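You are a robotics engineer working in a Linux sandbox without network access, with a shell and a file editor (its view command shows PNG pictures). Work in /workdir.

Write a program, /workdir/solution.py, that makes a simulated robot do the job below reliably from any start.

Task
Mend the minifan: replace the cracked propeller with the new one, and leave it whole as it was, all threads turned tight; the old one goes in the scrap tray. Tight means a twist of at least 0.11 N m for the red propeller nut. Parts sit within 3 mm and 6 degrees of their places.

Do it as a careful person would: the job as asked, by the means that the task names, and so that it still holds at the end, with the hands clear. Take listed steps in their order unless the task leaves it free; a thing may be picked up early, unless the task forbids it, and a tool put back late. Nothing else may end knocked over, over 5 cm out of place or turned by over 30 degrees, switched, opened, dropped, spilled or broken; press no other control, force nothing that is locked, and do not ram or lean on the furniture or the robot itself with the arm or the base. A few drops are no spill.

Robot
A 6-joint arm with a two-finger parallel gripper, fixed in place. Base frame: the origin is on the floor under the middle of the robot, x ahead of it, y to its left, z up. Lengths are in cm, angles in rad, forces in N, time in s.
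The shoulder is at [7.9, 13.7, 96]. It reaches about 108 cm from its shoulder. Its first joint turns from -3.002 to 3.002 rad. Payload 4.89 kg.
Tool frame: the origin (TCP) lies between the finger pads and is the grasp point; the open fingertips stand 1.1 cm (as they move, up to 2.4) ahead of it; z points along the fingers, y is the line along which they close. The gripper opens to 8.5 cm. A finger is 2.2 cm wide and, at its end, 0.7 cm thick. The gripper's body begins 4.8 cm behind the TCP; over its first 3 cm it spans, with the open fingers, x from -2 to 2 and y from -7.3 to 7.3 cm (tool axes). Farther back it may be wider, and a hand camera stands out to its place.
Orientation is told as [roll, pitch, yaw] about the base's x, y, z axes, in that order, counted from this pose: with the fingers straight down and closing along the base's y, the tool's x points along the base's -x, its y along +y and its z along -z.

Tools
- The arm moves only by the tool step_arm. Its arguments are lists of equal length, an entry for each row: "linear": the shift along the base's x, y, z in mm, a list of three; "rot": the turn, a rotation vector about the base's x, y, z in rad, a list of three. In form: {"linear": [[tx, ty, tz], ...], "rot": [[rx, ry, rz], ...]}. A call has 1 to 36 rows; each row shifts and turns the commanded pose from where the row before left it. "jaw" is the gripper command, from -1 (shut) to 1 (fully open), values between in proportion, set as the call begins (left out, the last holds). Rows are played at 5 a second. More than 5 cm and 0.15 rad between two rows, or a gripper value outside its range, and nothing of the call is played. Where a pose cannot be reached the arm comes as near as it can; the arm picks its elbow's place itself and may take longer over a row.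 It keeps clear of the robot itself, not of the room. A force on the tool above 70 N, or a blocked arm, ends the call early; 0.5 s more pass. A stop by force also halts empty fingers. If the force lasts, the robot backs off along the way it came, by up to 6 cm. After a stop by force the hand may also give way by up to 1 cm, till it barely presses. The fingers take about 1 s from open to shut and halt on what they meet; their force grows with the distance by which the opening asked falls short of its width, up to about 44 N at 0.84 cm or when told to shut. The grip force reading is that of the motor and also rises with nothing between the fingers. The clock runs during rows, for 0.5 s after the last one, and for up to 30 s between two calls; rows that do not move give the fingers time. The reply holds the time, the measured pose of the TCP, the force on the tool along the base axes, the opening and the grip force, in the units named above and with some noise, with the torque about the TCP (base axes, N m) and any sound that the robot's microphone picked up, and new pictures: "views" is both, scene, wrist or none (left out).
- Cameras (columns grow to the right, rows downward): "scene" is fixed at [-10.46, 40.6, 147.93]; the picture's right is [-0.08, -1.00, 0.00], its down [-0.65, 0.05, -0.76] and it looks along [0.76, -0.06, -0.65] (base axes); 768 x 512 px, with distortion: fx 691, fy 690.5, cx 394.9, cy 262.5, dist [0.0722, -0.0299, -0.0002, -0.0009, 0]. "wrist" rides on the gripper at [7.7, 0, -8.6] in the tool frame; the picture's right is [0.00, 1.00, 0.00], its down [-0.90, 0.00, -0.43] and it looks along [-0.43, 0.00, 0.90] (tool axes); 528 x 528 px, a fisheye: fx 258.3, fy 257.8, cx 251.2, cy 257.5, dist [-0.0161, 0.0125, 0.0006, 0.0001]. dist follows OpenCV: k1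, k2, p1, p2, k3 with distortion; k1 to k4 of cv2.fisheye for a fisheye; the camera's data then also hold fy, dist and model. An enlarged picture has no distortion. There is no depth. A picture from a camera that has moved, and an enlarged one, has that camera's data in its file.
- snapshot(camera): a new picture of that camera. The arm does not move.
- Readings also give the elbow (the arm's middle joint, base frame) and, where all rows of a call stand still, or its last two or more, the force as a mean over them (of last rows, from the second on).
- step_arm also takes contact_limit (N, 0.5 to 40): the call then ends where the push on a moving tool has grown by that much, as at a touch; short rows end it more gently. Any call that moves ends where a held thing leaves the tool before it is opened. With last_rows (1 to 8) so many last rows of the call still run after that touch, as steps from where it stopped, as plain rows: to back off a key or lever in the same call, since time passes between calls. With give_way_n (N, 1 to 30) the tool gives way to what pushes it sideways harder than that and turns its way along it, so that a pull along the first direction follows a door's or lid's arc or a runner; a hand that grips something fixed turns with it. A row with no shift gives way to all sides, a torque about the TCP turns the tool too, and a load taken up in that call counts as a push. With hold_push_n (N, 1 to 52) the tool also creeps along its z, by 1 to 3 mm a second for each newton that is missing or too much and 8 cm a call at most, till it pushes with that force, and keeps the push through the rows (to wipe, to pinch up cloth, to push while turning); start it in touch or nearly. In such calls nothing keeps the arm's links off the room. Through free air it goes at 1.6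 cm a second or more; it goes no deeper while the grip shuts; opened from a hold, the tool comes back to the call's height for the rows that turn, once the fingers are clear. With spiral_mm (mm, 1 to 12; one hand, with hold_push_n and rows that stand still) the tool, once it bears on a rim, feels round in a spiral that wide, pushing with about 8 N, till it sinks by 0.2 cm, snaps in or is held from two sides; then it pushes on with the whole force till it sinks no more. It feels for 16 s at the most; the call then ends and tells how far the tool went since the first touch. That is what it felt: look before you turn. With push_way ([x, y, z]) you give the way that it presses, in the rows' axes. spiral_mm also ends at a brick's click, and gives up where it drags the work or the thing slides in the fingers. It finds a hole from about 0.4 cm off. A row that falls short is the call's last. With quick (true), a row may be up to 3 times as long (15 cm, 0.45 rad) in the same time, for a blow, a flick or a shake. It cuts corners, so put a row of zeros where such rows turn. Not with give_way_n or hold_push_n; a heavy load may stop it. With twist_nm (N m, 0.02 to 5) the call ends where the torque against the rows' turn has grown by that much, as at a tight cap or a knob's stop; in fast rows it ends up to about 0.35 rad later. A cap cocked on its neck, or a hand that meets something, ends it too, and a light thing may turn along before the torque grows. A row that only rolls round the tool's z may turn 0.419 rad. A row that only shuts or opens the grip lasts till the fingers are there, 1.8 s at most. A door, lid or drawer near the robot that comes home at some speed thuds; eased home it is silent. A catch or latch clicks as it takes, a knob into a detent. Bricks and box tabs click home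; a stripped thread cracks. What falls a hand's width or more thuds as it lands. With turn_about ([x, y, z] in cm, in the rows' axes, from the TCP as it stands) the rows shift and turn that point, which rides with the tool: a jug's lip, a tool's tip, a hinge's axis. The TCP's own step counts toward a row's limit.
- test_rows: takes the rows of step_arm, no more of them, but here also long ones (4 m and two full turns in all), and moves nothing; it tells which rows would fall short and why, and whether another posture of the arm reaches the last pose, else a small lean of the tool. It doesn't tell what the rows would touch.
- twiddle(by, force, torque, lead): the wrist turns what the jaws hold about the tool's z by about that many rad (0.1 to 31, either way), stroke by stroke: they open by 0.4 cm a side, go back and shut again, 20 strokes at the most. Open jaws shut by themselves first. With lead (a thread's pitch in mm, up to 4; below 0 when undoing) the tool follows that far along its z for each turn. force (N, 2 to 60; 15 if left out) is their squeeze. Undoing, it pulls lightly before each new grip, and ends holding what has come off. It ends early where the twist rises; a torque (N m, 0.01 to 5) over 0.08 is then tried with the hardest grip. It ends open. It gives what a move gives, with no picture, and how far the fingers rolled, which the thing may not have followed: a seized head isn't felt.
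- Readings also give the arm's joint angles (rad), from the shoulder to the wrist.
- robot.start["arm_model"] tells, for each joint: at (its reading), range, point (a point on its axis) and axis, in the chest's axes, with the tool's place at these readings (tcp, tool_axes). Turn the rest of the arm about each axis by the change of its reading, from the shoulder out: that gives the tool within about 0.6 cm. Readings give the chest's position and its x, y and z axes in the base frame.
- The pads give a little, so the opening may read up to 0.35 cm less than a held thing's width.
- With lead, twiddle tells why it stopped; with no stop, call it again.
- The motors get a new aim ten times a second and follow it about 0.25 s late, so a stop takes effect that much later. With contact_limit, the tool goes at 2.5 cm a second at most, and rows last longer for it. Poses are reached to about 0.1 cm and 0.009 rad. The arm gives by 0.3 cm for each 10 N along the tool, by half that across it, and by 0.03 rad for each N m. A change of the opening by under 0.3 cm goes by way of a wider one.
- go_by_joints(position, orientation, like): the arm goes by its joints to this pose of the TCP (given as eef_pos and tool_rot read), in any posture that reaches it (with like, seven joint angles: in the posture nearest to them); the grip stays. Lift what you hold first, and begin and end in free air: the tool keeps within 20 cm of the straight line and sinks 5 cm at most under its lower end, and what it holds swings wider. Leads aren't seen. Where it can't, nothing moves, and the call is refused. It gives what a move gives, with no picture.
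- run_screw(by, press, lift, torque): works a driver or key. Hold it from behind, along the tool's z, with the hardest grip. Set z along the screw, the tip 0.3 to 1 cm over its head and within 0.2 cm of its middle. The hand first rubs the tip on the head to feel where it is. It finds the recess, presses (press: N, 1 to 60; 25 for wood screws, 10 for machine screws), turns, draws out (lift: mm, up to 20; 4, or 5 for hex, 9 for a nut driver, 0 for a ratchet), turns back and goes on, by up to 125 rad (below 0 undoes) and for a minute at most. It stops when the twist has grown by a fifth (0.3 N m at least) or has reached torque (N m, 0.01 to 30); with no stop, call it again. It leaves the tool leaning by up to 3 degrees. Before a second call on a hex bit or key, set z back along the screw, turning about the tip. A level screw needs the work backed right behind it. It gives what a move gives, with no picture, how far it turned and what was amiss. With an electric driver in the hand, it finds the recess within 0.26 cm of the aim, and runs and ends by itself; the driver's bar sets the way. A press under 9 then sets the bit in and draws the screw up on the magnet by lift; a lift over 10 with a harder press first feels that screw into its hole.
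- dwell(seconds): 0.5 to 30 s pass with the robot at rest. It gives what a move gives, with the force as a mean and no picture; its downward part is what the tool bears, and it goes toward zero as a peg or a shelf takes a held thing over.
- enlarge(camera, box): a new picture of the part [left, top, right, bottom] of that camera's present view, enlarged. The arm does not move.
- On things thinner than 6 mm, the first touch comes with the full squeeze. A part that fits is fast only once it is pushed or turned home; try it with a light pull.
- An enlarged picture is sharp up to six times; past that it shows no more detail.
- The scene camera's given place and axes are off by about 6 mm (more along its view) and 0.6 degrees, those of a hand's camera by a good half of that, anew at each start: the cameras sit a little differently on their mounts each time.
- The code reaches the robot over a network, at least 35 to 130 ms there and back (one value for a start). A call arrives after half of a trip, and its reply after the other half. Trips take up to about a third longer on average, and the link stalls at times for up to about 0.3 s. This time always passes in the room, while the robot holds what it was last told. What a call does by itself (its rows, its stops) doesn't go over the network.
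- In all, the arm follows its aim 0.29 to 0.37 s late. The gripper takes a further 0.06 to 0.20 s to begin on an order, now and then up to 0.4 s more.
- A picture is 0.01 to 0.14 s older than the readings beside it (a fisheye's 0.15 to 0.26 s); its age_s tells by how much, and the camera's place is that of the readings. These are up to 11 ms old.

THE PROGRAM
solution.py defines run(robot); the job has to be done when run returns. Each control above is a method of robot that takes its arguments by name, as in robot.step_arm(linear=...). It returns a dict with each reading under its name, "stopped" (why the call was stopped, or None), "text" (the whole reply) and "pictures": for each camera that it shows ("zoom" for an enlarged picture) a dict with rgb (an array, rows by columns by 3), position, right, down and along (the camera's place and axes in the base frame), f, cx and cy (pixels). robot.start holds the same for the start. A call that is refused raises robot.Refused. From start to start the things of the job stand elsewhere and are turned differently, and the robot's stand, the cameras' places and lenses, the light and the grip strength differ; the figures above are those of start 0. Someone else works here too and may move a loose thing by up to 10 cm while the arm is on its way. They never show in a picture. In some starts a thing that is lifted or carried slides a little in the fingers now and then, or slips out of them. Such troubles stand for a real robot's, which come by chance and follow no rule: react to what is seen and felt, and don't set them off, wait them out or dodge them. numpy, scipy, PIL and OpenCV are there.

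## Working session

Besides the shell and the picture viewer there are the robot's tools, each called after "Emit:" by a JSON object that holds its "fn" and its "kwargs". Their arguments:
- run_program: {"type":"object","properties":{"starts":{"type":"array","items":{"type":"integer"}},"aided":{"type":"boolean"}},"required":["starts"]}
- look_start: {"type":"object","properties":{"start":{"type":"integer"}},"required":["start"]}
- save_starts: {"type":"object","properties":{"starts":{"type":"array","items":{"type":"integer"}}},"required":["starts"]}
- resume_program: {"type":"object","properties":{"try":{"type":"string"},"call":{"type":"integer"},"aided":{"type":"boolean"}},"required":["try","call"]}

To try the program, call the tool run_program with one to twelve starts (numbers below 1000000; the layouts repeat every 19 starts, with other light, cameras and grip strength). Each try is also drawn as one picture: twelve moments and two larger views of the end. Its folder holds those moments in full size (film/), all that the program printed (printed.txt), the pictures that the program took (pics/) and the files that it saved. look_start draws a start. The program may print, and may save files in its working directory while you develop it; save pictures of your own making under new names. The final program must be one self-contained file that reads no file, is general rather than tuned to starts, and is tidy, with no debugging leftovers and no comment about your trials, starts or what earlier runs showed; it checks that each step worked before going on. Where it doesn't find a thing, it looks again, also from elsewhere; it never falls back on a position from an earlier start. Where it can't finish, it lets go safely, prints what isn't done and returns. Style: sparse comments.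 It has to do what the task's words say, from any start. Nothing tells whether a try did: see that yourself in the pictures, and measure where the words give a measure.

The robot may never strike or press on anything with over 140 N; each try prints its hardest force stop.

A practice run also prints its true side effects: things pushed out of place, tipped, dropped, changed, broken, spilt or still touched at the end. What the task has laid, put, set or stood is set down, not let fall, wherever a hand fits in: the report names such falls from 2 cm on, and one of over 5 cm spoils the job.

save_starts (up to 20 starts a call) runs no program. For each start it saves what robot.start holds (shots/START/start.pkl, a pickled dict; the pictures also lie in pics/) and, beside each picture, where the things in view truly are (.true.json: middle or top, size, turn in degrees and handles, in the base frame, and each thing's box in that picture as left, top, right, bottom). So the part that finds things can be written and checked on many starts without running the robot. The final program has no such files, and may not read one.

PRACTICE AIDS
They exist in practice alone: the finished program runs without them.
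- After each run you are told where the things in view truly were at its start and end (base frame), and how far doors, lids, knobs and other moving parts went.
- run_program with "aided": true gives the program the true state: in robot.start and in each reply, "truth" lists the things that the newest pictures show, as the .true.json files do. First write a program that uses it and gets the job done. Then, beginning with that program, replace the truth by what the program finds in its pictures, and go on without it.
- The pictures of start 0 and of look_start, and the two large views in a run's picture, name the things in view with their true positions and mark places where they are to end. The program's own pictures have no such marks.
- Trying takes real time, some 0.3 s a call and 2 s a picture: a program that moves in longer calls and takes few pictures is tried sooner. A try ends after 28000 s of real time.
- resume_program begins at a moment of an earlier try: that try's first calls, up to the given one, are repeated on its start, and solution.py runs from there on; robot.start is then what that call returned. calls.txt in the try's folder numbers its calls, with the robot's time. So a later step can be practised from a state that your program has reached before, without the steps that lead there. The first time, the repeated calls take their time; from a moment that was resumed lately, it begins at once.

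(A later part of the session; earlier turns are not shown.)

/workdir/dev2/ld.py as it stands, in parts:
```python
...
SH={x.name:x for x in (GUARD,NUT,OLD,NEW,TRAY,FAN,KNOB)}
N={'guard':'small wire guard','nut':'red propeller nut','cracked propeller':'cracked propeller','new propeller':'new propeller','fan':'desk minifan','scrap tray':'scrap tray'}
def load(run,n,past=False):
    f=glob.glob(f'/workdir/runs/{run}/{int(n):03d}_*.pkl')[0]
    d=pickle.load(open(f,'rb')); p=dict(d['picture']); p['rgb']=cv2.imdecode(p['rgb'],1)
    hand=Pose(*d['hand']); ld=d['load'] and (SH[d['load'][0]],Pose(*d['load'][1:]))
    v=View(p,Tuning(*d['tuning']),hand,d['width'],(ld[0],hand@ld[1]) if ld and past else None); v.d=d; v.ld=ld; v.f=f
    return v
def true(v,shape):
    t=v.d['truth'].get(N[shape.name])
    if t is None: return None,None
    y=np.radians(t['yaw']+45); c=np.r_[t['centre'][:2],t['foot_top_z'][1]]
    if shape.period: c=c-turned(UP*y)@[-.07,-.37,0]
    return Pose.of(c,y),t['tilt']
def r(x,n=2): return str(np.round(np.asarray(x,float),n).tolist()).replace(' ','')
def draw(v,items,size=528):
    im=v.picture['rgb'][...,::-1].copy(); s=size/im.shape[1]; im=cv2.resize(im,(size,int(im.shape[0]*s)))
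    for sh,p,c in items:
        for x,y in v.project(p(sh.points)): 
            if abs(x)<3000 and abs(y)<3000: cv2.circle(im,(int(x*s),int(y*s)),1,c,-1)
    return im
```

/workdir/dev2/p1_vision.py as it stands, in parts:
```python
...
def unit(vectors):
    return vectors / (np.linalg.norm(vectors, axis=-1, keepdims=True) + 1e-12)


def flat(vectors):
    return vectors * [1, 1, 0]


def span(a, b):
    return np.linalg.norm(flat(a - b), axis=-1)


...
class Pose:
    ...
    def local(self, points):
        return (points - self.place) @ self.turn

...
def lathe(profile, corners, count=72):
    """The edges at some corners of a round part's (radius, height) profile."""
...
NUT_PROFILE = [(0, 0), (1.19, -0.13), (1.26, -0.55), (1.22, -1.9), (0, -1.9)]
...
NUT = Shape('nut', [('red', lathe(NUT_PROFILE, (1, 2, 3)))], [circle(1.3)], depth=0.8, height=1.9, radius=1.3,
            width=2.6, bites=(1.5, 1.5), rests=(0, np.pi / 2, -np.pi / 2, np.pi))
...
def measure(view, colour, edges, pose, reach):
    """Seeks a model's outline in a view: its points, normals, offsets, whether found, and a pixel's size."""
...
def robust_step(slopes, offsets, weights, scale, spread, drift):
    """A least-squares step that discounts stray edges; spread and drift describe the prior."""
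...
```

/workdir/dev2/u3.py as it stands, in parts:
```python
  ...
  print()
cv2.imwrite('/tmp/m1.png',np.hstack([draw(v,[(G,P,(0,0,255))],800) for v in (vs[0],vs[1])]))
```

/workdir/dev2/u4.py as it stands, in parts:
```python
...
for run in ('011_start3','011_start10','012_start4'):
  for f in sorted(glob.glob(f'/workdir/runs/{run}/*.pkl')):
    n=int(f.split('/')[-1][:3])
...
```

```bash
            out = heading(self.arm.bearing(guess))
            for offset in (12 * np.cross(out, UP) - 8 * out, -3 * out):
                self.arm.move(self.over(guess + offset, height), rest=3)
                views.append(self.look())
            for pose in candidates(views, GUARD, guess, 18, np.arange(guess[2] - 15, height - 5)):
                pose, support = fit(views, GUARD, pose, STANDING, 1.0)
                if support > 0.55:
                    return pose, views[-1]
        raise Mishap('the fan is not found')

    def survey(self):
        guard, overview = self.find_guard()
        knob = guard.place
        around = np.array([circle(radius) for radius in (14, 17, 20)]) + knob - UP * (SEATS[GUARD] + FAN.height)
        self.tuning.wood = np.nanmedian(overview.sample(overview.blueness, around))
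        self.tuning.blue = np.nanmedian(overview.sample(overview.blueness, circle(1)[None] + knob))
        views = []
        for rise, turn, lean in ((12, 0, 0), (4.5, 1.5, 0.4), (4.5, 1.5, -0.25), (4.5, 0, 0), (4.5, -1.5, -0.25),
                                 (4.5, -1.5, 0.4)):
            self.arm.move(self.over(knob, knob[2] + rise, turn, lean), rest=4)
            views.append(self.look(knob, KNOB.radius))
            knob = fit(views[-1:], KNOB, Pose(knob), LYING, 1.5)[0].place
        knob, quality = calibrate(views, knob)
        if quality < 0.6:
            self.tuning.mount = np.zeros(6)
            raise Mishap('the pictures of the knob do not agree')
        self.fan = knob - UP * SEATS[GUARD]
        self.poses = {shape: Pose(self.fan + UP * SEATS[shape]) for shape in (GUARD, NUT)}
        self.board, self.halves, self.clutter = find_board(overview, self.fan)
        for shape in (NEW, TRAY):
            pose, support = self.spot_on_board([overview], shape)
            if support > 0.55:
                self.poses[shape] = pose

    def guesses(self, views, shape, heights):
        """Upright poses near the board that look like a thing, with its bottom at some heights over it."""
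        found = candidates(views, shape, self.board.place, self.halves[0] + 15,
                           self.board.place[2] + shape.height + heights, 5)
        margin = 0 if shape is TRAY else 12
        return [pose for pose in found if abs(self.board.local(pose.place)[1]) < self.halves[1] + margin]

    def spot_on_board(self, views, shape):
        fits = [fit(views, shape, guess, LYING, 1.2) for guess in self.guesses(views, shape, np.zeros(1))]
        return ranked([*fits, (None, 0)])[0]

    def close_views(self, shape, pose):
        views = []
        for turn in (-0.7, 0.7):
            self.travel(self.over(pose.place, max(self.ceiling, pose(shape.points)[:, 2].max() + 6), turn))
            views.append(self.look(pose.place, shape.radius + 2))
        return views

    def inspect(self, shape, guess):
        """Fits a thing's whole pose to two close views."""
        views = self.close_views(shape, guess)
        pose, support = fit_any_way_up(views, shape, guess)
        if pose.tilt < 0.12:
            return fit(views, shape, Pose.of(pose.place, pose.yaw), STANDING, 0.6)
        return pose, support

    def sweep(self):
        """Looks from several places along the board; gives the views so far from the second on."""
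        views, height = [], max(self.ceiling, self.fan[2] + 16)
        self.lift(max(height - self.arm.aim.place[2], 0))
        stations = self.board(np.outer([-0.6, -0.2, 0.2, 0.6], [self.halves[0], 0, 0]))
        for station in sorted(stations, key=lambda place: span(place, self.arm.aim.place)):
            self.travel(self.over(station - 3 * heading(self.arm.bearing(station)), height), WIDE)
            views.append(self.look())
            if len(views) > 1:
                yield views

    def search(self, shape):
        tried = []
        for views in self.sweep():
            fan, support = self.spot_on_board(views, FAN)
            if support > 0.4:
                self.move_fan(fan.place, 0 if shape is FAN else 0.6)
            if shape in (FAN, TRAY):
                pose, support = self.spot_on_board(views, shape)
                if support > 0.5:
                    return pose
                continue
            guesses = self.guesses(views, shape, np.arange(-1.5, FAN.height + 3, 1.5))
            for guess, support in ranked(fit_any_way_up(views, shape, guess) for guess in guesses[:3]):
                if support > 0.4 and all(span(guess.place, place) > 1.5 for place in tried):
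                    tried.append(guess.place)
                    pose, support = self.inspect(shape, guess)
                    if support > 0.58:
                        return pose
        raise Mishap(f'the {shape.name} is not found')

    def pose_of(self, shape):
        if shape not in self.poses:
            self.poses[shape] = self.search(shape)
        return self.poses[shape]

    def confirm(self, shape):
        """Looks from here whether a thing is still where it was, and refines its pose."""
        pose = self.poses.pop(shape)
        pose, support = fit([self.look(pose.place, shape.radius)], shape, pose, LYING, 1.0)
        if support < 0.5:
            raise Mishap(f'the {shape.name} is not where it was')
        self.poses[shape] = pose
        return pose

    def move_fan(self, place, noise):
        """Takes note of a new place of the fan and of what is on its shaft."""
        shift = flat(place - self.fan)
        if np.linalg.norm(shift) > noise:
            self.poses = {shape: pose.shifted(shift * self.on_shaft(pose)) for shape, pose in self.poses.items()}
            self.fan = self.fan + shift

    def confirm_fan(self):
        for _ in range(2):
            self.travel(self.over(self.fan, self.ceiling), WIDE)
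            pose, support = fit([self.look()], FAN, Pose(self.fan), LYING, 1.2)
            if support > 0.35:
                return self.move_fan(pose.place, 0.15)
            self.search(FAN)
        raise Mishap('the fan is not seen well')

    def on_shaft(self, pose):
        return span(pose.place, self.fan) < 0.8 and pose.tilt < 0.3 and pose.place[2] > self.fan[2] - 2

    # ------------------------------------------------------------ finding room

    @property
    def ceiling(self):
        """The height at which the hand and its load pass over everything."""
        top = max([self.fan[2] + SEATS[NUT], *(pose(shape.points)[:, 2].max() for shape, pose in self.poses.items())])
        hang = -(self.in_hand(self.load.points) @ self.arm.aim.turn[2]).min() if self.load else 0
        return max(self.fan[2] + 7.3, top + max(hang + 0.8, 3.9))

    def posts(self, besides):
        """The things around as upright posts: the middle of the top and a radius."""
        pivots = np.outer([-1, 1], self.board.turn[:, 0]) * (PIVOTS - 0.6)
        groups = [(circle(8.2, 72) + self.fan - UP * 0.6, 0.35), (pivots + self.fan - UP, 1.2), ([self.fan], 0.4),
                  ([self.fan - UP * 3.4], 1.5), ([self.fan - UP * 9.7], 7.5)]
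        for shape, pose in self.poses.items():
            if shape is not besides:
                groups += [(pose(shape.points), 0.2), ([pose(-UP * shape.height)], 0.6 * shape.radius)]
        return np.vstack([np.c_[places, np.full(len(places), radius)] for places, radius in groups])

    def clearance(self, hand, shape, posts):
        """The hand's least distance from the posts, the board and whatever stands behind the board."""
        balls = hand_balls(opening_for(shape))
        centres, radii = hand(balls[:, :3]), balls[:, 3]
        offsets = centres[:, None] - posts[:, :3]
        aside = np.maximum(span(offsets, 0) - posts[:, 3], 0)
        _, across, up = self.board.local(centres).T
        behind = self.halves[1] + 4 + 0.3 * up + across * np.sign(self.board.local(self.arm.pivot)[1])
        floor = np.where(radii > 1, up, np.inf)
        return np.min([np.hypot(aside, np.maximum(offsets[..., 2], 0)).min(1), behind, floor] - radii)

    def easiest(self, shape, hands, costs=0):
        """Of several poses, the one where the hand has room, is within reach, and is least rolled and tilted."""
        posts = self.posts(shape)
        room = np.array([min(self.clearance(hand, shape, posts), 1.2) for hand in hands])
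        slack = np.array([self.arm.slack(hand(UP * 3), hand.axis) for hand in hands])
        roll = np.abs([wrap(hand.yaw - self.arm.bearing(hand.place)) for hand in hands])
        costs = (costs - room - 5 * np.minimum(np.minimum(room, slack), 0) + 0.25 * roll + 9 * (roll > 2.6)
                 + 1.5 * np.square([hand.tilt for hand in hands]))
        best = np.argmin(costs)
        if min(room[best], slack[best]) < -0.6:
            raise Mishap(f'the hand cannot get at the {shape.name}')
        return hands[best]

    def turns_about(self, pose):
        bearing = self.arm.bearing(pose.place)
        return [Pose.of(pose.place, bearing + turn, pose.lean) for turn in np.arange(-16, 16) * np.pi / 16]

    def hand_on(self, shape, pose):
        """The best way to take a thing as it lies."""
        hands, costs = [], []
        for end, bite in zip((pose, shape.flipped(pose)), shape.bites):
            for tip in (LEANS[0], -0.45, -0.3, 0, 0.3, 0.45, 0.6, 0.8, LEANS[1]):
                depth = bite - 0.9 * abs(np.sin(tip))
                for hand in [turn @ grip_on(shape, depth, tip) for turn in self.turns_about(end)]:
                    if depth > 0.28 and hand.tilt < LEANS[1] + 0.15:
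                        hands.append(hand)
                        costs.append(1.5 * tip ** 2 + 0.6 * (tip != 0) + 4 * best_rest(shape, hand.inverse() @ pose)[0])
        if not hands:
            raise Mishap(f'the {shape.name} lies so that it cannot be taken')
        return self.easiest(shape, hands, np.array(costs))

    def hand_for(self, spot):
        """The hand's pose that lays the load on a spot."""
        lean = tipped(best_rest(self.load, self.in_hand)[1])
        points = (lean @ self.in_hand)(self.load.points)
        grip = lean.shifted(-flat(points.mean(0)) - UP * points[:, 2].min())
        return self.easiest(self.load, [turn @ grip for turn in self.turns_about(Pose(spot))])

    def room_at(self, shape, spots):
        """How clear of the board's edge and of other things a thing is at some spots."""
        posts = np.vstack([self.posts(shape), np.c_[self.clutter, np.zeros(len(self.clutter))], [*self.fan, PIVOTS]])
        needed = np.maximum(shape.radius, np.where(posts[:, 2] > self.board.place[2] + 7, 4.5, 3))
        return np.min([np.min(self.halves - np.abs(self.board.local(spots)[:, :2]), 1) - 2 - 0.35 * shape.radius,
                       np.min(span(spots[:, None], posts[:, :3]) - posts[:, 3] - needed, 1),
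                       self.arm.slack(flat(spots) + UP * (self.fan[2] + 7.3)) + 0.5], 0)

    def free_spot(self, shape):
        spots = ground(self.board.place, self.halves[0], 0.7, self.board.place[2]).reshape(-1, 3)
        spots = spots[np.abs(self.board.local(spots)[:, 1]) < self.halves[1]]
        room = self.room_at(shape, spots)
        if room.max() < -1:
            raise Mishap(f'there is no room for the {shape.name}')
        return spots[np.argmax(np.minimum(room, 4) - 0.02 * span(spots, self.arm.aim.place))]

    # ------------------------------------------------------------ handling

    def check_load(self):
        if self.load and self.arm.width < self.load.width - 0.9:
            shape, self.load = self.load, None
            raise Mishap(f'the {shape.name} slipped out of the fingers')

    def go(self, goal, step=4.5, **options):
        """Moves the hand; tells whether it came there without a touch."""
        arrived = self.arm.move(goal, step, **options)
        self.check_load()
        if not arrived and 'contact_limit' not in options:
            raise Mishap('the arm was stopped on its way')
        return arrived

    def lift(self, height, step=4.5, **options):
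        return self.go(self.arm.aim.shifted(UP * height), step, **options)

    def travel(self, goal, opening=None):
        """Goes over the top of everything to a pose and comes to rest there."""
        options = {} if self.load or opening is None else {'jaw': jaw(opening)}
        height = max(self.ceiling, goal.place[2])
        if span(goal.place, self.arm.aim.place) > 1:
            if self.arm.aim.place[2] < self.ceiling - 0.3:
                self.lift(self.ceiling - self.arm.aim.place[2])
            if goal.place[2] < height - 0.3:
                self.go(goal.shifted(UP * (height - goal.place[2])), rest=1, **options)
        if goal.place[2] > self.ceiling - 0.3:
            self.go(goal, rest=3, **options)
        elif not self.go(goal, rest=3, contact_limit=10, **options):
            self.lift(2)
            raise Mishap('the hand met something on its way down')

    def grasp(self, shape):
        for _ in range(3):
            pose = self.pose_of(shape)
            hand = self.hand_on(shape, pose)
            self.travel(hand @ Pose(UP * 3), opening_for(shape))
            if span(self.confirm(shape).place, pose.place) < 0.7:
                break
        seen = self.poses.pop(shape)
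        hand = hand.shifted(seen.place - pose.place)
        self.go(hand @ Pose(UP * 2.2))
        if not self.go(hand, 0.5, contact_limit=6) and hand.local(self.arm.pose.place)[2] > 0.25:
            self.go(hand @ Pose(UP * 3))
            raise Mishap(f'the fingers met something over the {shape.name}')
        self.arm.grip(0)
        self.load, self.in_hand = shape, self.arm.pose.inverse() @ seen
        self.in_hand.place[1] = 0
        if abs(self.arm.width - shape.width) > 0.4:
            self.release()
            del self.poses[shape]
            raise Mishap(f'the fingers missed the {shape.name}')

    def check_slide(self):
        """Looks at the load and takes note if it has swung or slid in the fingers."""
        hand = self.arm.pose
        known = hand @ self.in_hand
        view = self.look(known.place, self.load.radius, past_load=False)
        swings = [hand @ Pose(self.in_hand.place) @ tipped(angle) @ Pose(np.zeros(3), self.in_hand.turn)
                  for angle in (0, -0.3, 0.3, -0.6, 0.6)]
        slid, support = fit([view], self.load, known, SLID, 0.8, hand.turn)
        swung, better = ranked(fit([view], self.load, swing, SWUNG, 0.8, hand.turn) for swing in swings)[0]
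        if better > max(support + 0.12, 0.6) and swung.axis @ known.axis < np.cos(0.07):
            self.in_hand = hand.inverse() @ swung
        elif support > 0.5 and np.linalg.norm(slid.place - known.place) > 0.15:
            self.in_hand = hand.inverse() @ slid

    def release(self):
        shape, self.load = self.load, None
        self.poses[shape] = self.arm.pose @ self.in_hand
        self.arm.grip(opening_for(shape))
        self.go(self.arm.aim @ Pose(UP * 3), rest=3)

    def pull_is_resisted(self):
        """Pulls lightly at the load; comes back if it holds."""
        start = self.arm.aim
        resisted = not self.lift(0.6, 0.1, rest=2, contact_limit=3)
        if resisted:
            self.go(start)
        return resisted

    def regrip_nut(self, roll, height):
        """Takes the nut on the shaft anew, with the hand rolled that far and the nut's top at that height."""
        hand = Pose.of(flat(self.fan) + UP * height, self.arm.aim.yaw) @ grip_on(NUT, NUT.bites[0])
        self.arm.grip(opening_for(NUT))
        self.arm.move(hand)
        self.arm.roll_to(roll)
        self.arm.grip(0)
        self.in_hand = Pose(UP * (height - self.arm.pose.place[2]))
        self.check_load()

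    def unscrew(self):
        top = self.arm.pose(self.in_hand.place)
        self.move_fan(top, 0)
        for stroke in range(12):
            self.regrip_nut(-STROKE, top[2] + min(stroke * PITCH * STROKE / np.pi, THREAD))
            loosened = 0 if stroke else 1.0
            if loosened:
                self.arm.spin(loosened, 0.08, press=PRESS)
            self.arm.spin(2 * STROKE - loosened, 0.4, PITCH)
            if not self.pull_is_resisted():
                return
        self.release()
        raise Mishap('the nut does not come off')

    def fetch(self, shape):
        """Takes a thing and lifts it clear."""
        self.grasp(shape)
        pose = self.arm.pose @ self.in_hand
        points = pose(shape.points)
        overlap = PIVOTS + 1 - np.min(span(points, self.fan), initial=np.inf, where=points[:, 2] < self.fan[2])
        if self.on_shaft(pose):
            if shape is NUT:
                self.unscrew()
            self.lift(4.2 if shape.period else 1.6, 0.6)
        elif overlap > 0 and span(pose.place, self.fan) > FAN.radius:
            self.lift(0.6)
            self.go(self.arm.aim.shifted(overlap * unit(flat(pose.place - self.fan)) + UP * min(overlap, 2)), 1)
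        self.lift(max(self.ceiling - self.arm.aim.place[2], 0), 3)

    def set_down(self, spot):
        """Lowers the load till it bears on something, and lets go if that is at the spot."""
        self.travel(self.hand_for(spot).shifted(UP * 3.5))
        self.check_slide()
        shape, hand = self.load, self.hand_for(spot)
        self.go(hand.shifted(UP * 3.2))
        touched = not (self.go(hand.shifted(UP * 0.8), 0.5, contact_limit=5) and self.lift(-2.2, 0.2, contact_limit=4))
        if not touched or self.arm.pose.place[2] > hand.place[2] + 1 + 0.1 * shape.radius:
            self.clutter = np.vstack([self.clutter, spot])
            raise Mishap(f'the {shape.name} did not come to stand where it should')
        self.release()
        self.poses[shape] = hand @ self.in_hand
        self.confirm(shape)

    def put_aside(self, shape):
        pose = self.pose_of(shape)
        if pose.tilt > 0.15 or self.room_at(shape, pose.place[None])[0] < -2:
            self.fetch(shape)
            self.set_down(self.free_spot(shape))

    def bring_to_fan(self, shape, turn=0.0):
        """Holds a part just over the fan, on its axis."""
        self.fetch(shape)
        self.require_upright()
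        across = heading(self.arm.bearing(self.fan) + np.pi / 2)
        across *= np.sign(across @ (self.arm.aim.place - self.fan) + 1e-6)
        self.travel(self.over(self.fan + across * (FAN.radius + shape.radius + 1), self.ceiling))
        fan, support = fit([self.look()], FAN, Pose(self.fan), LYING, 1.2)
        if support < 0.3 or span(fan.place, self.fan) > 0.6:
            raise Mishap('the fan is not where it was')
        top = self.fan + UP * (shape.height + (1.7 if shape is GUARD else 1.2))
        for last in (False, True):
            yaw = self.arm.bearing(self.fan) + self.in_hand.yaw + turn
            if shape is NEW:
                yaw += wrap(self.blades - yaw, shape.period)
            hand = Pose.of(top, yaw) @ self.in_hand.inverse()
            self.travel(hand)
            if not last:
                self.check_slide()
                self.require_upright()
        return hand

    def require_upright(self):
        if self.in_hand.tilt > 0.15:
            raise Mishap(f'the {self.load.name} hangs askew in the fingers')

    def gap(self):
        """How far the load is over its seat."""
        return self.arm.pose(self.in_hand.place)[2] - self.fan[2] - SEATS[self.load]

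    def lower(self, hand, gap, step, force):
        """Lowers the load along the axis to that gap; tells whether it touched on the way."""
        drop = hand(self.in_hand.place)[2] - self.fan[2] - SEATS[self.load] - gap
        return not self.go(hand.shifted(-UP * drop), step, contact_limit=force)

    def feel_for_shaft(self):
        self.arm.follow([self.arm.aim] * 3, hold_push_n=6, spiral_mm=4)
        self.check_load()

    def confirm_seated(self, shape, leeway):
        """Checks from two sides that a part sits upright on the fan's axis at its height."""
        seat = Pose.of(self.fan + UP * SEATS[shape], self.poses.pop(shape).yaw)
        pose, support = self.inspect(shape, seat)
        self.confirm_fan()
        if support > 0.5:
            self.poses[shape] = pose
        if (support < 0.5 or pose.tilt > 0.1 or span(pose.place, self.fan) > 0.35
                or abs(pose.place[2] - seat.place[2]) > leeway):
            raise Mishap(f'the {shape.name} is not on its seat')
        self.placed.add(shape)

    # ------------------------------------------------------------ the steps

    def uncover_old(self):
        self.put_aside(GUARD)
        self.put_aside(NUT)
        self.confirm_fan()
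        view, seat = self.look(self.fan, OLD.radius), self.fan + UP * SEATS[OLD]
        self.poses[OLD], _ = ranked(fit([view], OLD, Pose.of(seat, yaw), LYING, 1.0) for yaw in OLD.yaws(0.2))[0]
        self.blades = self.poses[OLD].yaw

    def scrap_old(self):
        tray = self.pose_of(TRAY).place
        self.fetch(OLD)
        self.travel(self.over(tray + 4 * heading(self.arm.bearing(tray)), self.ceiling))
        self.set_down(flat(self.confirm(TRAY).place) + UP * (self.board.place[2] + TRAY_FLOOR))
        self.placed.add(OLD)

    def mount_new(self):
        hand = self.bring_to_fan(NEW)
        touched = self.lower(hand, -0.8, 0.3, 6)
        if self.gap() > 0.7:
            self.feel_for_shaft()
            touched = self.lower(self.arm.aim, -0.8, 0.3, 8)
        if not touched or self.gap() > 0.7:
            raise Mishap('the new propeller does not slide onto the shaft')
        self.release()
        self.confirm_seated(NEW, 0.3)

    def start_nut(self):
        hand = self.bring_to_fan(NUT, STROKE)
        self.lower(hand, -0.3, 0.1, 3)
        for feel in (False, True):
            if feel:
                self.lift(-1.2, 0.1, contact_limit=3)
                self.arm.spin(2 * STROKE, 0.14, about=self.arm.aim @ self.in_hand)
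                self.feel_for_shaft()
            self.arm.spin(-2 * STROKE, 0.14, about=self.arm.aim @ self.in_hand, hold_push_n=4, twist_nm=0.12)
            if self.pull_is_resisted():
                self.release()
                self.poses[NUT] = Pose(self.fan + UP * (SEATS[NUT] + THREAD - PITCH))
                return self.move_fan(self.confirm(NUT).place, 0)
        raise Mishap('the nut does not catch the thread')

    def snug(self):
        """Turns on in small steps while the twist grows; tells whether the nut got tight."""
        twists = [0, 0]
        self.arm.shift(-UP * GIVE * PRESS)
        while self.arm.reading['joint angles'][6] < STROKE + 0.1 and np.median(twists[-3:]) < TIGHT:
            if len(twists) > 30 or len(twists) > 9 and np.mean(twists[-4:]) < 0.06:
                break
            self.arm.spin(-0.03, 0.1)
            twists.append(self.arm.twist)
        self.arm.shift(UP * GIVE * PRESS)
        return np.median(twists[-3:]) >= TIGHT

    def tighten_nut(self):
        self.grasp(NUT)
        for _ in range(12):
            self.regrip_nut(STROKE, self.fan[2] + SEATS[NUT] + 0.15)
            if not self.arm.spin(-2 * STROKE, 0.2, PITCH, PRESS, twist_nm=0.09) and self.snug():
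                self.release()
                return self.confirm_seated(NUT, 0.3)
        self.release()
        raise Mishap('the nut does not get tight')

    def mount_guard(self):
        hand = self.bring_to_fan(GUARD)
        self.lower(hand, -0.6, 0.15, 12)
        if self.gap() > 0.7:
            raise Mishap('the guard does not go onto the fan')
        self.release()
        self.confirm_seated(GUARD, 0.25)

    def free_hand(self):
        if self.load:
            self.set_down(self.free_spot(self.load))

    def mend(self):
        """Does what is left of the job."""
        self.free_hand()
        if self.board is None:
            self.survey()
        if self.blades is None:
            self.uncover_old()
        if OLD not in self.placed:
            self.scrap_old()
        if NEW not in self.placed:
            self.pose_of(NEW)
            self.confirm_fan()
            self.mount_new()
        if NUT not in self.placed:
            self.start_nut()
            self.tighten_nut()
        if GUARD not in self.placed:
            self.mount_guard()

    def withdraw(self):
        """Sets down what the hand still holds and takes the hand away."""
        self.free_hand()
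        if self.board is not None:
            self.travel(self.over(self.fan - 15 * heading(self.arm.bearing(self.fan)), self.ceiling + 12), WIDE)

    def persist(self, action):
        """Repeats an action till it goes through, or gets no further."""
        failures = []
        while failures.count(len(self.placed)) < ATTEMPTS:
            try:
                return action()
            except (Mishap, self.robot.Refused) as mishap:
                print(f'Trying again: {mishap}.')
                failures.append(len(self.placed))


def run(robot):
    job = Job(robot)
    job.persist(job.mend)
    job.persist(job.withdraw)
    aims = {OLD: 'the cracked propeller is not in the scrap tray', NEW: 'the new propeller is not on',
            NUT: 'the nut is not tight', GUARD: 'the guard is not on'}
    undone = [words for shape, words in aims.items() if shape not in job.placed]
    print(f"Not done: {'; '.join(undone)}." if undone else 'The minifan is mended.')
E
python - <<'E'
s=open('p1_vision.py').read()
s=s.replace('''def best_of(fits):
    return max(fits, key=lambda pair: pair[1])
''','''def ranked(fits):
    return sorted(fits, key=lambda pair: -pair[1])
''')
s=s.replace("rough = sorted((fit(views, shape, start, LOOSE, 2.0, rough=True) for start in starts), key=lambda pair: -pair[1])","rough = ranked(fit(views, shape, start, LOOSE, 2.0, rough=True) for start in starts)")
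s=s.replace("return best_of(fits)","return ranked(fits)[0]")
open('p1_vision.py','w').write(s)
E
sh build.sh; cat > u1.py <<'E'
from ld import *
import sys
for run in ('011_start3','011_start10','012_start4'):
  for f in sorted(glob.glob(f'/workdir/runs/{run}/*load_as_seen*.pkl')):
    v=load(run,f.split('/')[-1][:3]); sh,ih=v.ld; t,tilt=true(v,sh); hand=v.hand; known=hand@ih
    swings=[hand @ Pose(ih.place) @ tipped(a) @ Pose(np.zeros(3), ih.turn) for a in (0,-.3,.3,-.6,.6)]
    slid,q=fit([v],sh,known,SLID,.8,hand.turn)
    sw,b=ranked(fit([v],sh,s,SWUNG,.8,hand.turn) for s in swings)[0]
    print(run,f.split('/')[-1][:3],sh.name[:5],'q %.2f b %.2f'%(q,b),'tip %.1f'%np.degrees((hand.inverse()@sw).lean[1]),'slid-known',r(hand.local(slid.place)-ih.place),'err',t and r(hand.local(slid.place)-hand.local(t.place)),'known err',t and r(ih.place-hand.local(t.place)),tilt)
E
python u1.py
```

```text
1149 core.py
011_start3 010 guard q 0.89 b 0.96 tip -2.4 slid-known [0.04,-0.0,-0.03] err [-0.08,-0.05,-0.02] known err [-0.12,-0.04,0.01] 0
011_start3 011 guard q 0.90 b 0.95 tip -2.0 slid-known [0.04,-0.0,-0.03] err [-0.04,-0.01,-0.05] known err [-0.08,-0.01,-0.02] 0
011_start3 014 nut q 0.86 b 0.90 tip 4.0 slid-known [0.08,0.0,-0.08] err [0.02,-0.04,-0.07] known err [-0.06,-0.04,0.01] 0
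011_start3 015 nut q 0.93 b 0.93 tip -0.3 slid-known [0.02,0.0,-0.08] err [0.04,-0.03,-0.06] known err [0.02,-0.03,0.02] 0
011_start3 016 nut q 0.91 b 0.95 tip 8.6 slid-known [-0.02,0.01,-0.07] err [0.06,-0.0,-0.11] known err [0.08,-0.02,-0.04] 0
011_start3 021 crack q 0.96 b 0.96 tip 0.7 slid-known [-0.01,-0.0,-0.03] err [-0.07,-0.01,-0.02] known err [-0.06,-0.01,0.01] 0
011_start3 023 crack q 0.86 b 0.88 tip -0.7 slid-known [-0.01,-0.0,0.03] err [-0.1,0.06,0.03] known err [-0.09,0.06,-0.0] 0
011_start3 033 new p q 0.99 b 0.99 tip -0.6 slid-known [-0.03,-0.0,0.05] err [-0.09,-0.08,-0.04] known err [-0.05,-0.07,-0.1] 0
011_start3 035 new p q 0.88 b 0.88 tip 1.6 slid-known [-0.01,0.0,-0.01] err [-0.01,-0.05,-0.07] known err [-0.01,-0.05,-0.06] 0
011_start3 040 nut q 0.81 b 0.83 tip 3.5 slid-known [0.06,0.02,-0.11] err [-0.01,0.02,-0.1] known err [-0.07,0.0,0.01] 1
011_start3 042 nut q 0.93 b 0.95 tip -0.7 slid-known [0.1,0.0,-0.11] err [0.07,0.0,-0.08] known err [-0.02,-0.0,0.03] 1
011_start3 044 nut q 0.92 b 0.97 tip 4.1 slid-known [0.01,-0.0,-0.03] err [-0.0,0.0,-0.02] known err [-0.01,0.0,0.01] 0
011_start3 049 guard q 0.82 b 0.91 tip -2.1 slid-known [0.01,0.0,-0.01] err [-0.04,0.03,-0.0] known err [-0.05,0.03,0.01] 0
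011_start3 051 guard q 0.88 b 0.97 tip -2.2 slid-known [-0.02,-0.0,-0.04] err [-0.05,-0.02,-0.12] known err [-0.03,-0.01,-0.08] 0
011_start10 010 guard q 0.91 b 0.96 tip -1.9 slid-known [0.02,-0.0,-0.06] err [-0.03,0.04,-0.07] known err [-0.05,0.04,-0.01] 0
011_start10 011 guard q 0.92 b 0.96 tip -1.2 slid-known [0.0,0.0,-0.01] err [-0.03,0.01,-0.1] known err [-0.03,0.01,-0.09] 0
011_start10 014 nut q 0.88 b 0.95 tip -5.9 slid-known [0.07,0.02,-0.08] err [0.02,0.06,-0.09] known err [-0.05,0.03,-0.01] 0
011_start10 015 nut q 0.90 b 0.90 tip 0.3 slid-known [0.01,-0.01,-0.07] err [0.07,-0.07,-0.07] known err [0.06,-0.06,-0.0] 0
011_start10 016 nut q 0.86 b 0.90 tip 6.5 slid-known [-0.01,0.01,-0.15] err [0.04,0.0,-0.18] known err [0.05,-0.01,-0.03] 0
011_start10 021 crack q 0.94 b 0.96 tip -2.1 slid-known [-0.01,-0.0,-0.03] err [-0.07,-0.0,-0.04] known err [-0.05,0.0,-0.01] 0
011_start10 023 crack q 0.86 b 0.87 tip -0.8 slid-known [-0.05,-0.0,0.04] err [-0.1,0.04,-0.06] known err [-0.06,0.04,-0.1] 0
011_start10 027 new p q 0.97 b 0.97 tip 0.2 slid-known [-0.01,-0.0,0.03] err [-0.1,-0.04,0.02] known err [-0.09,-0.04,-0.01] 0
011_start10 029 new p q 0.76 b 0.78 tip 1.3 slid-known [0.03,0.01,0.04] err [-0.03,-0.01,0.0] known err [-0.06,-0.02,-0.04] 0
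011_start10 034 nut q 0.83 b 0.83 tip -0.3 slid-known [0.06,0.0,-0.11] err [0.01,0.01,-0.12] known err [-0.06,0.0,-0.01] 0
011_start10 036 nut q 0.93 b 0.93 tip 1.9 slid-known [0.15,-0.01,-0.07] err [0.08,-0.03,-0.13] known err [-0.07,-0.03,-0.06] 0
011_start10 038 nut q 0.88 b 0.88 tip 0.2 slid-known [0.04,0.02,-0.06] err [0.02,0.01,-0.07] known err [-0.02,-0.01,-0.01] 0
011_start10 043 guard q 0.86 b 0.92 tip -1.7 slid-known [-0.05,0.0,-0.02] err [-0.07,-0.03,-0.03] known err [-0.03,-0.03,-0.01] 0
012_start4 010 guard q 0.88 b 0.99 tip -1.9 slid-known [-0.01,-0.0,-0.05] err [0.02,-0.02,-0.02] known err [0.03,-0.02,0.03] 0
012_start4 011 guard q 0.90 b 0.99 tip -2.2 slid-known [-0.03,-0.01,-0.02] err [0.02,-0.01,-0.01] known err [0.05,-0.0,0.01] 0
012_start4 014 nut q 0.90 b 0.88 tip 1.0 slid-known [0.07,-0.01,-0.08] err [0.08,-0.0,-0.05] known err [0.01,0.0,0.03] 0
012_start4 015 nut q 0.97 b 0.98 tip 8.6 slid-known [-0.0,-0.01,-0.18] err [-0.04,-0.02,-0.06] known err [-0.04,-0.02,0.12] 0
012_start4 016 nut q 0.95 b 0.95 tip 4.0 slid-known [0.1,0.0,-0.23] err [0.08,0.01,-0.14] known err [-0.03,0.01,0.09] 0
012_start4 021 crack q 0.81 b 0.83 tip 2.3 slid-known [0.02,-0.01,-0.06] err [0.1,0.04,-0.23] known err [0.08,0.04,-0.17] 1
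012_start4 023 crack q 0.93 b 0.91 tip 2.7 slid-known [-0.08,-0.0,0.01] err [-0.04,0.05,-0.26] known err [0.03,0.06,-0.27] 2
012_start4 033 new p q 0.46 b 0.49 tip -7.2 slid-known [-0.04,-0.0,-0.04] err [-0.02,0.06,0.02] known err [0.03,0.06,0.06] 0
012_start4 035 new p q 0.70 b 0.95 tip -12.2 slid-known [0.16,-0.0,-0.24] err [-0.06,0.04,-1.85] known err [-0.22,0.04,-1.6] 12
012_start4 037 new p q 0.76 b 0.94 tip -8.7 slid-known [0.01,-0.0,-0.09] err [0.11,0.06,-1.58] known err [0.09,0.06,-1.49] 9
012_start4 039 new p q 0.77 b 0.95 tip -8.0 slid-known [-0.1,-0.0,-0.04] err [0.15,-0.0,-1.36] known err [0.24,-0.0,-1.33] 8
012_start4 044 nut q 0.89 b 0.89 tip 0.2 slid-known [0.06,-0.0,-0.07] err [0.03,0.05,-0.04] known err [-0.02,0.05,0.03] 0
012_start4 046 nut q 0.97 b 0.97 tip 0.7 slid-known [-0.02,-0.01,-0.1] err [-0.01,-0.01,-0.09] known err [0.0,-0.0,0.01] 0
012_start4 048 nut q 0.93 b 0.93 tip 2.1 slid-known [0.07,-0.0,-0.08] err [0.15,-0.01,-0.04] known err [0.08,-0.01,0.03] 0
012_start4 054 nut q 0.90 b 0.90 tip -0.6 slid-known [0.03,-0.02,-0.02] err [0.09,0.06,-0.09] known err [0.06,0.08,-0.06] 0
012_start4 059 guard q 0.83 b 0.95 tip -2.1 slid-known [-0.01,-0.0,-0.06] err [-0.01,0.02,-0.03] known err [0.01,0.03,0.03] 0
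012_start4 061 guard q 0.90 b 1.00 tip -2.2 slid-known [-0.01,-0.0,-0.04] err [0.03,0.04,-0.02] known err [0.05,0.05,0.02] 0
```

```bash
cd /workdir/dev2 && cat > u5.py <<'E'
from ld import *
items=[]
for run in ('011_start3','011_start10','012_start4'):
  for f in sorted(glob.glob(f'/workdir/runs/{run}/*.pkl')):
    n=int(f.split('/')[-1][:3])
    if n<12 or n>57: continue
    v=load(run,n); t,tilt=true(v,NUT)
    if t is None or tilt>0: continue
    if span(t.place,v.hand.place)<2 and v.picture.get('model')!='fisheye': items.append((v,t,tilt))
print(len(items), items[0][0].d['truth']['red propeller nut'])
prof=np.array(NUT_PROFILE,float)
for it in range(3):
  for c in (1,2,3):
    A,b=[],[]
    for v,P,tilt in items:
        try: pts,n,off,found,px=measure(v,'red',lathe(prof,(c,)),P,.3)
        except Exception: continue
        l=P.local(pts); nl=n@P.turn; out=unit(flat(l))
        A.append(np.c_[np.sum(nl*out,1),nl[:,2]][found]); b.append(off[found])
    A,b=np.vstack(A),np.hstack(b); s=robust_step(A,b,np.ones(len(b))*100,.3,[.1,.1],np.zeros(2)); prof[c]+=s
    print(c,len(b),r(prof[c]),r(np.percentile(b,[10,25,50,75,90])))
cv2.imwrite('/tmp/m1.png',np.hstack([draw(v,[(NUT,P,(0,255,255))],400) for v,P,_ in items[:4]]))
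E
python u5.py
```

```text
42 {'name': 'red propeller nut', 'centre': [58.3, 71.1, 84.1], 'size': [2.6, 2.6, 1.9], 'yaw': -45.0, 'tilt': 0, 'foot_top_z': [83.1, 85.0]}
1 1278 [1.19,-0.18] [-0.08,-0.05,-0.02,0.01,0.03]
2 223 [1.29,-0.58] [-0.05,-0.02,0.03,0.08,0.11]
3 1244 [1.29,-1.76] [-0.07,-0.02,0.02,0.06,0.1]
1 1187 [1.18,-0.17] [-0.06,-0.03,0.0,0.03,0.05]
2 268 [1.29,-0.6] [-0.08,-0.05,-0.01,0.05,0.08]
3 1253 [1.31,-1.72] [-0.08,-0.04,0.0,0.04,0.07]
1 1192 [1.18,-0.17] [-0.06,-0.03,0.0,0.03,0.05]
2 244 [1.29,-0.62] [-0.08,-0.04,-0.0,0.05,0.08]
3 1237 [1.32,-1.71] [-0.08,-0.04,-0.0,0.03,0.07]
```

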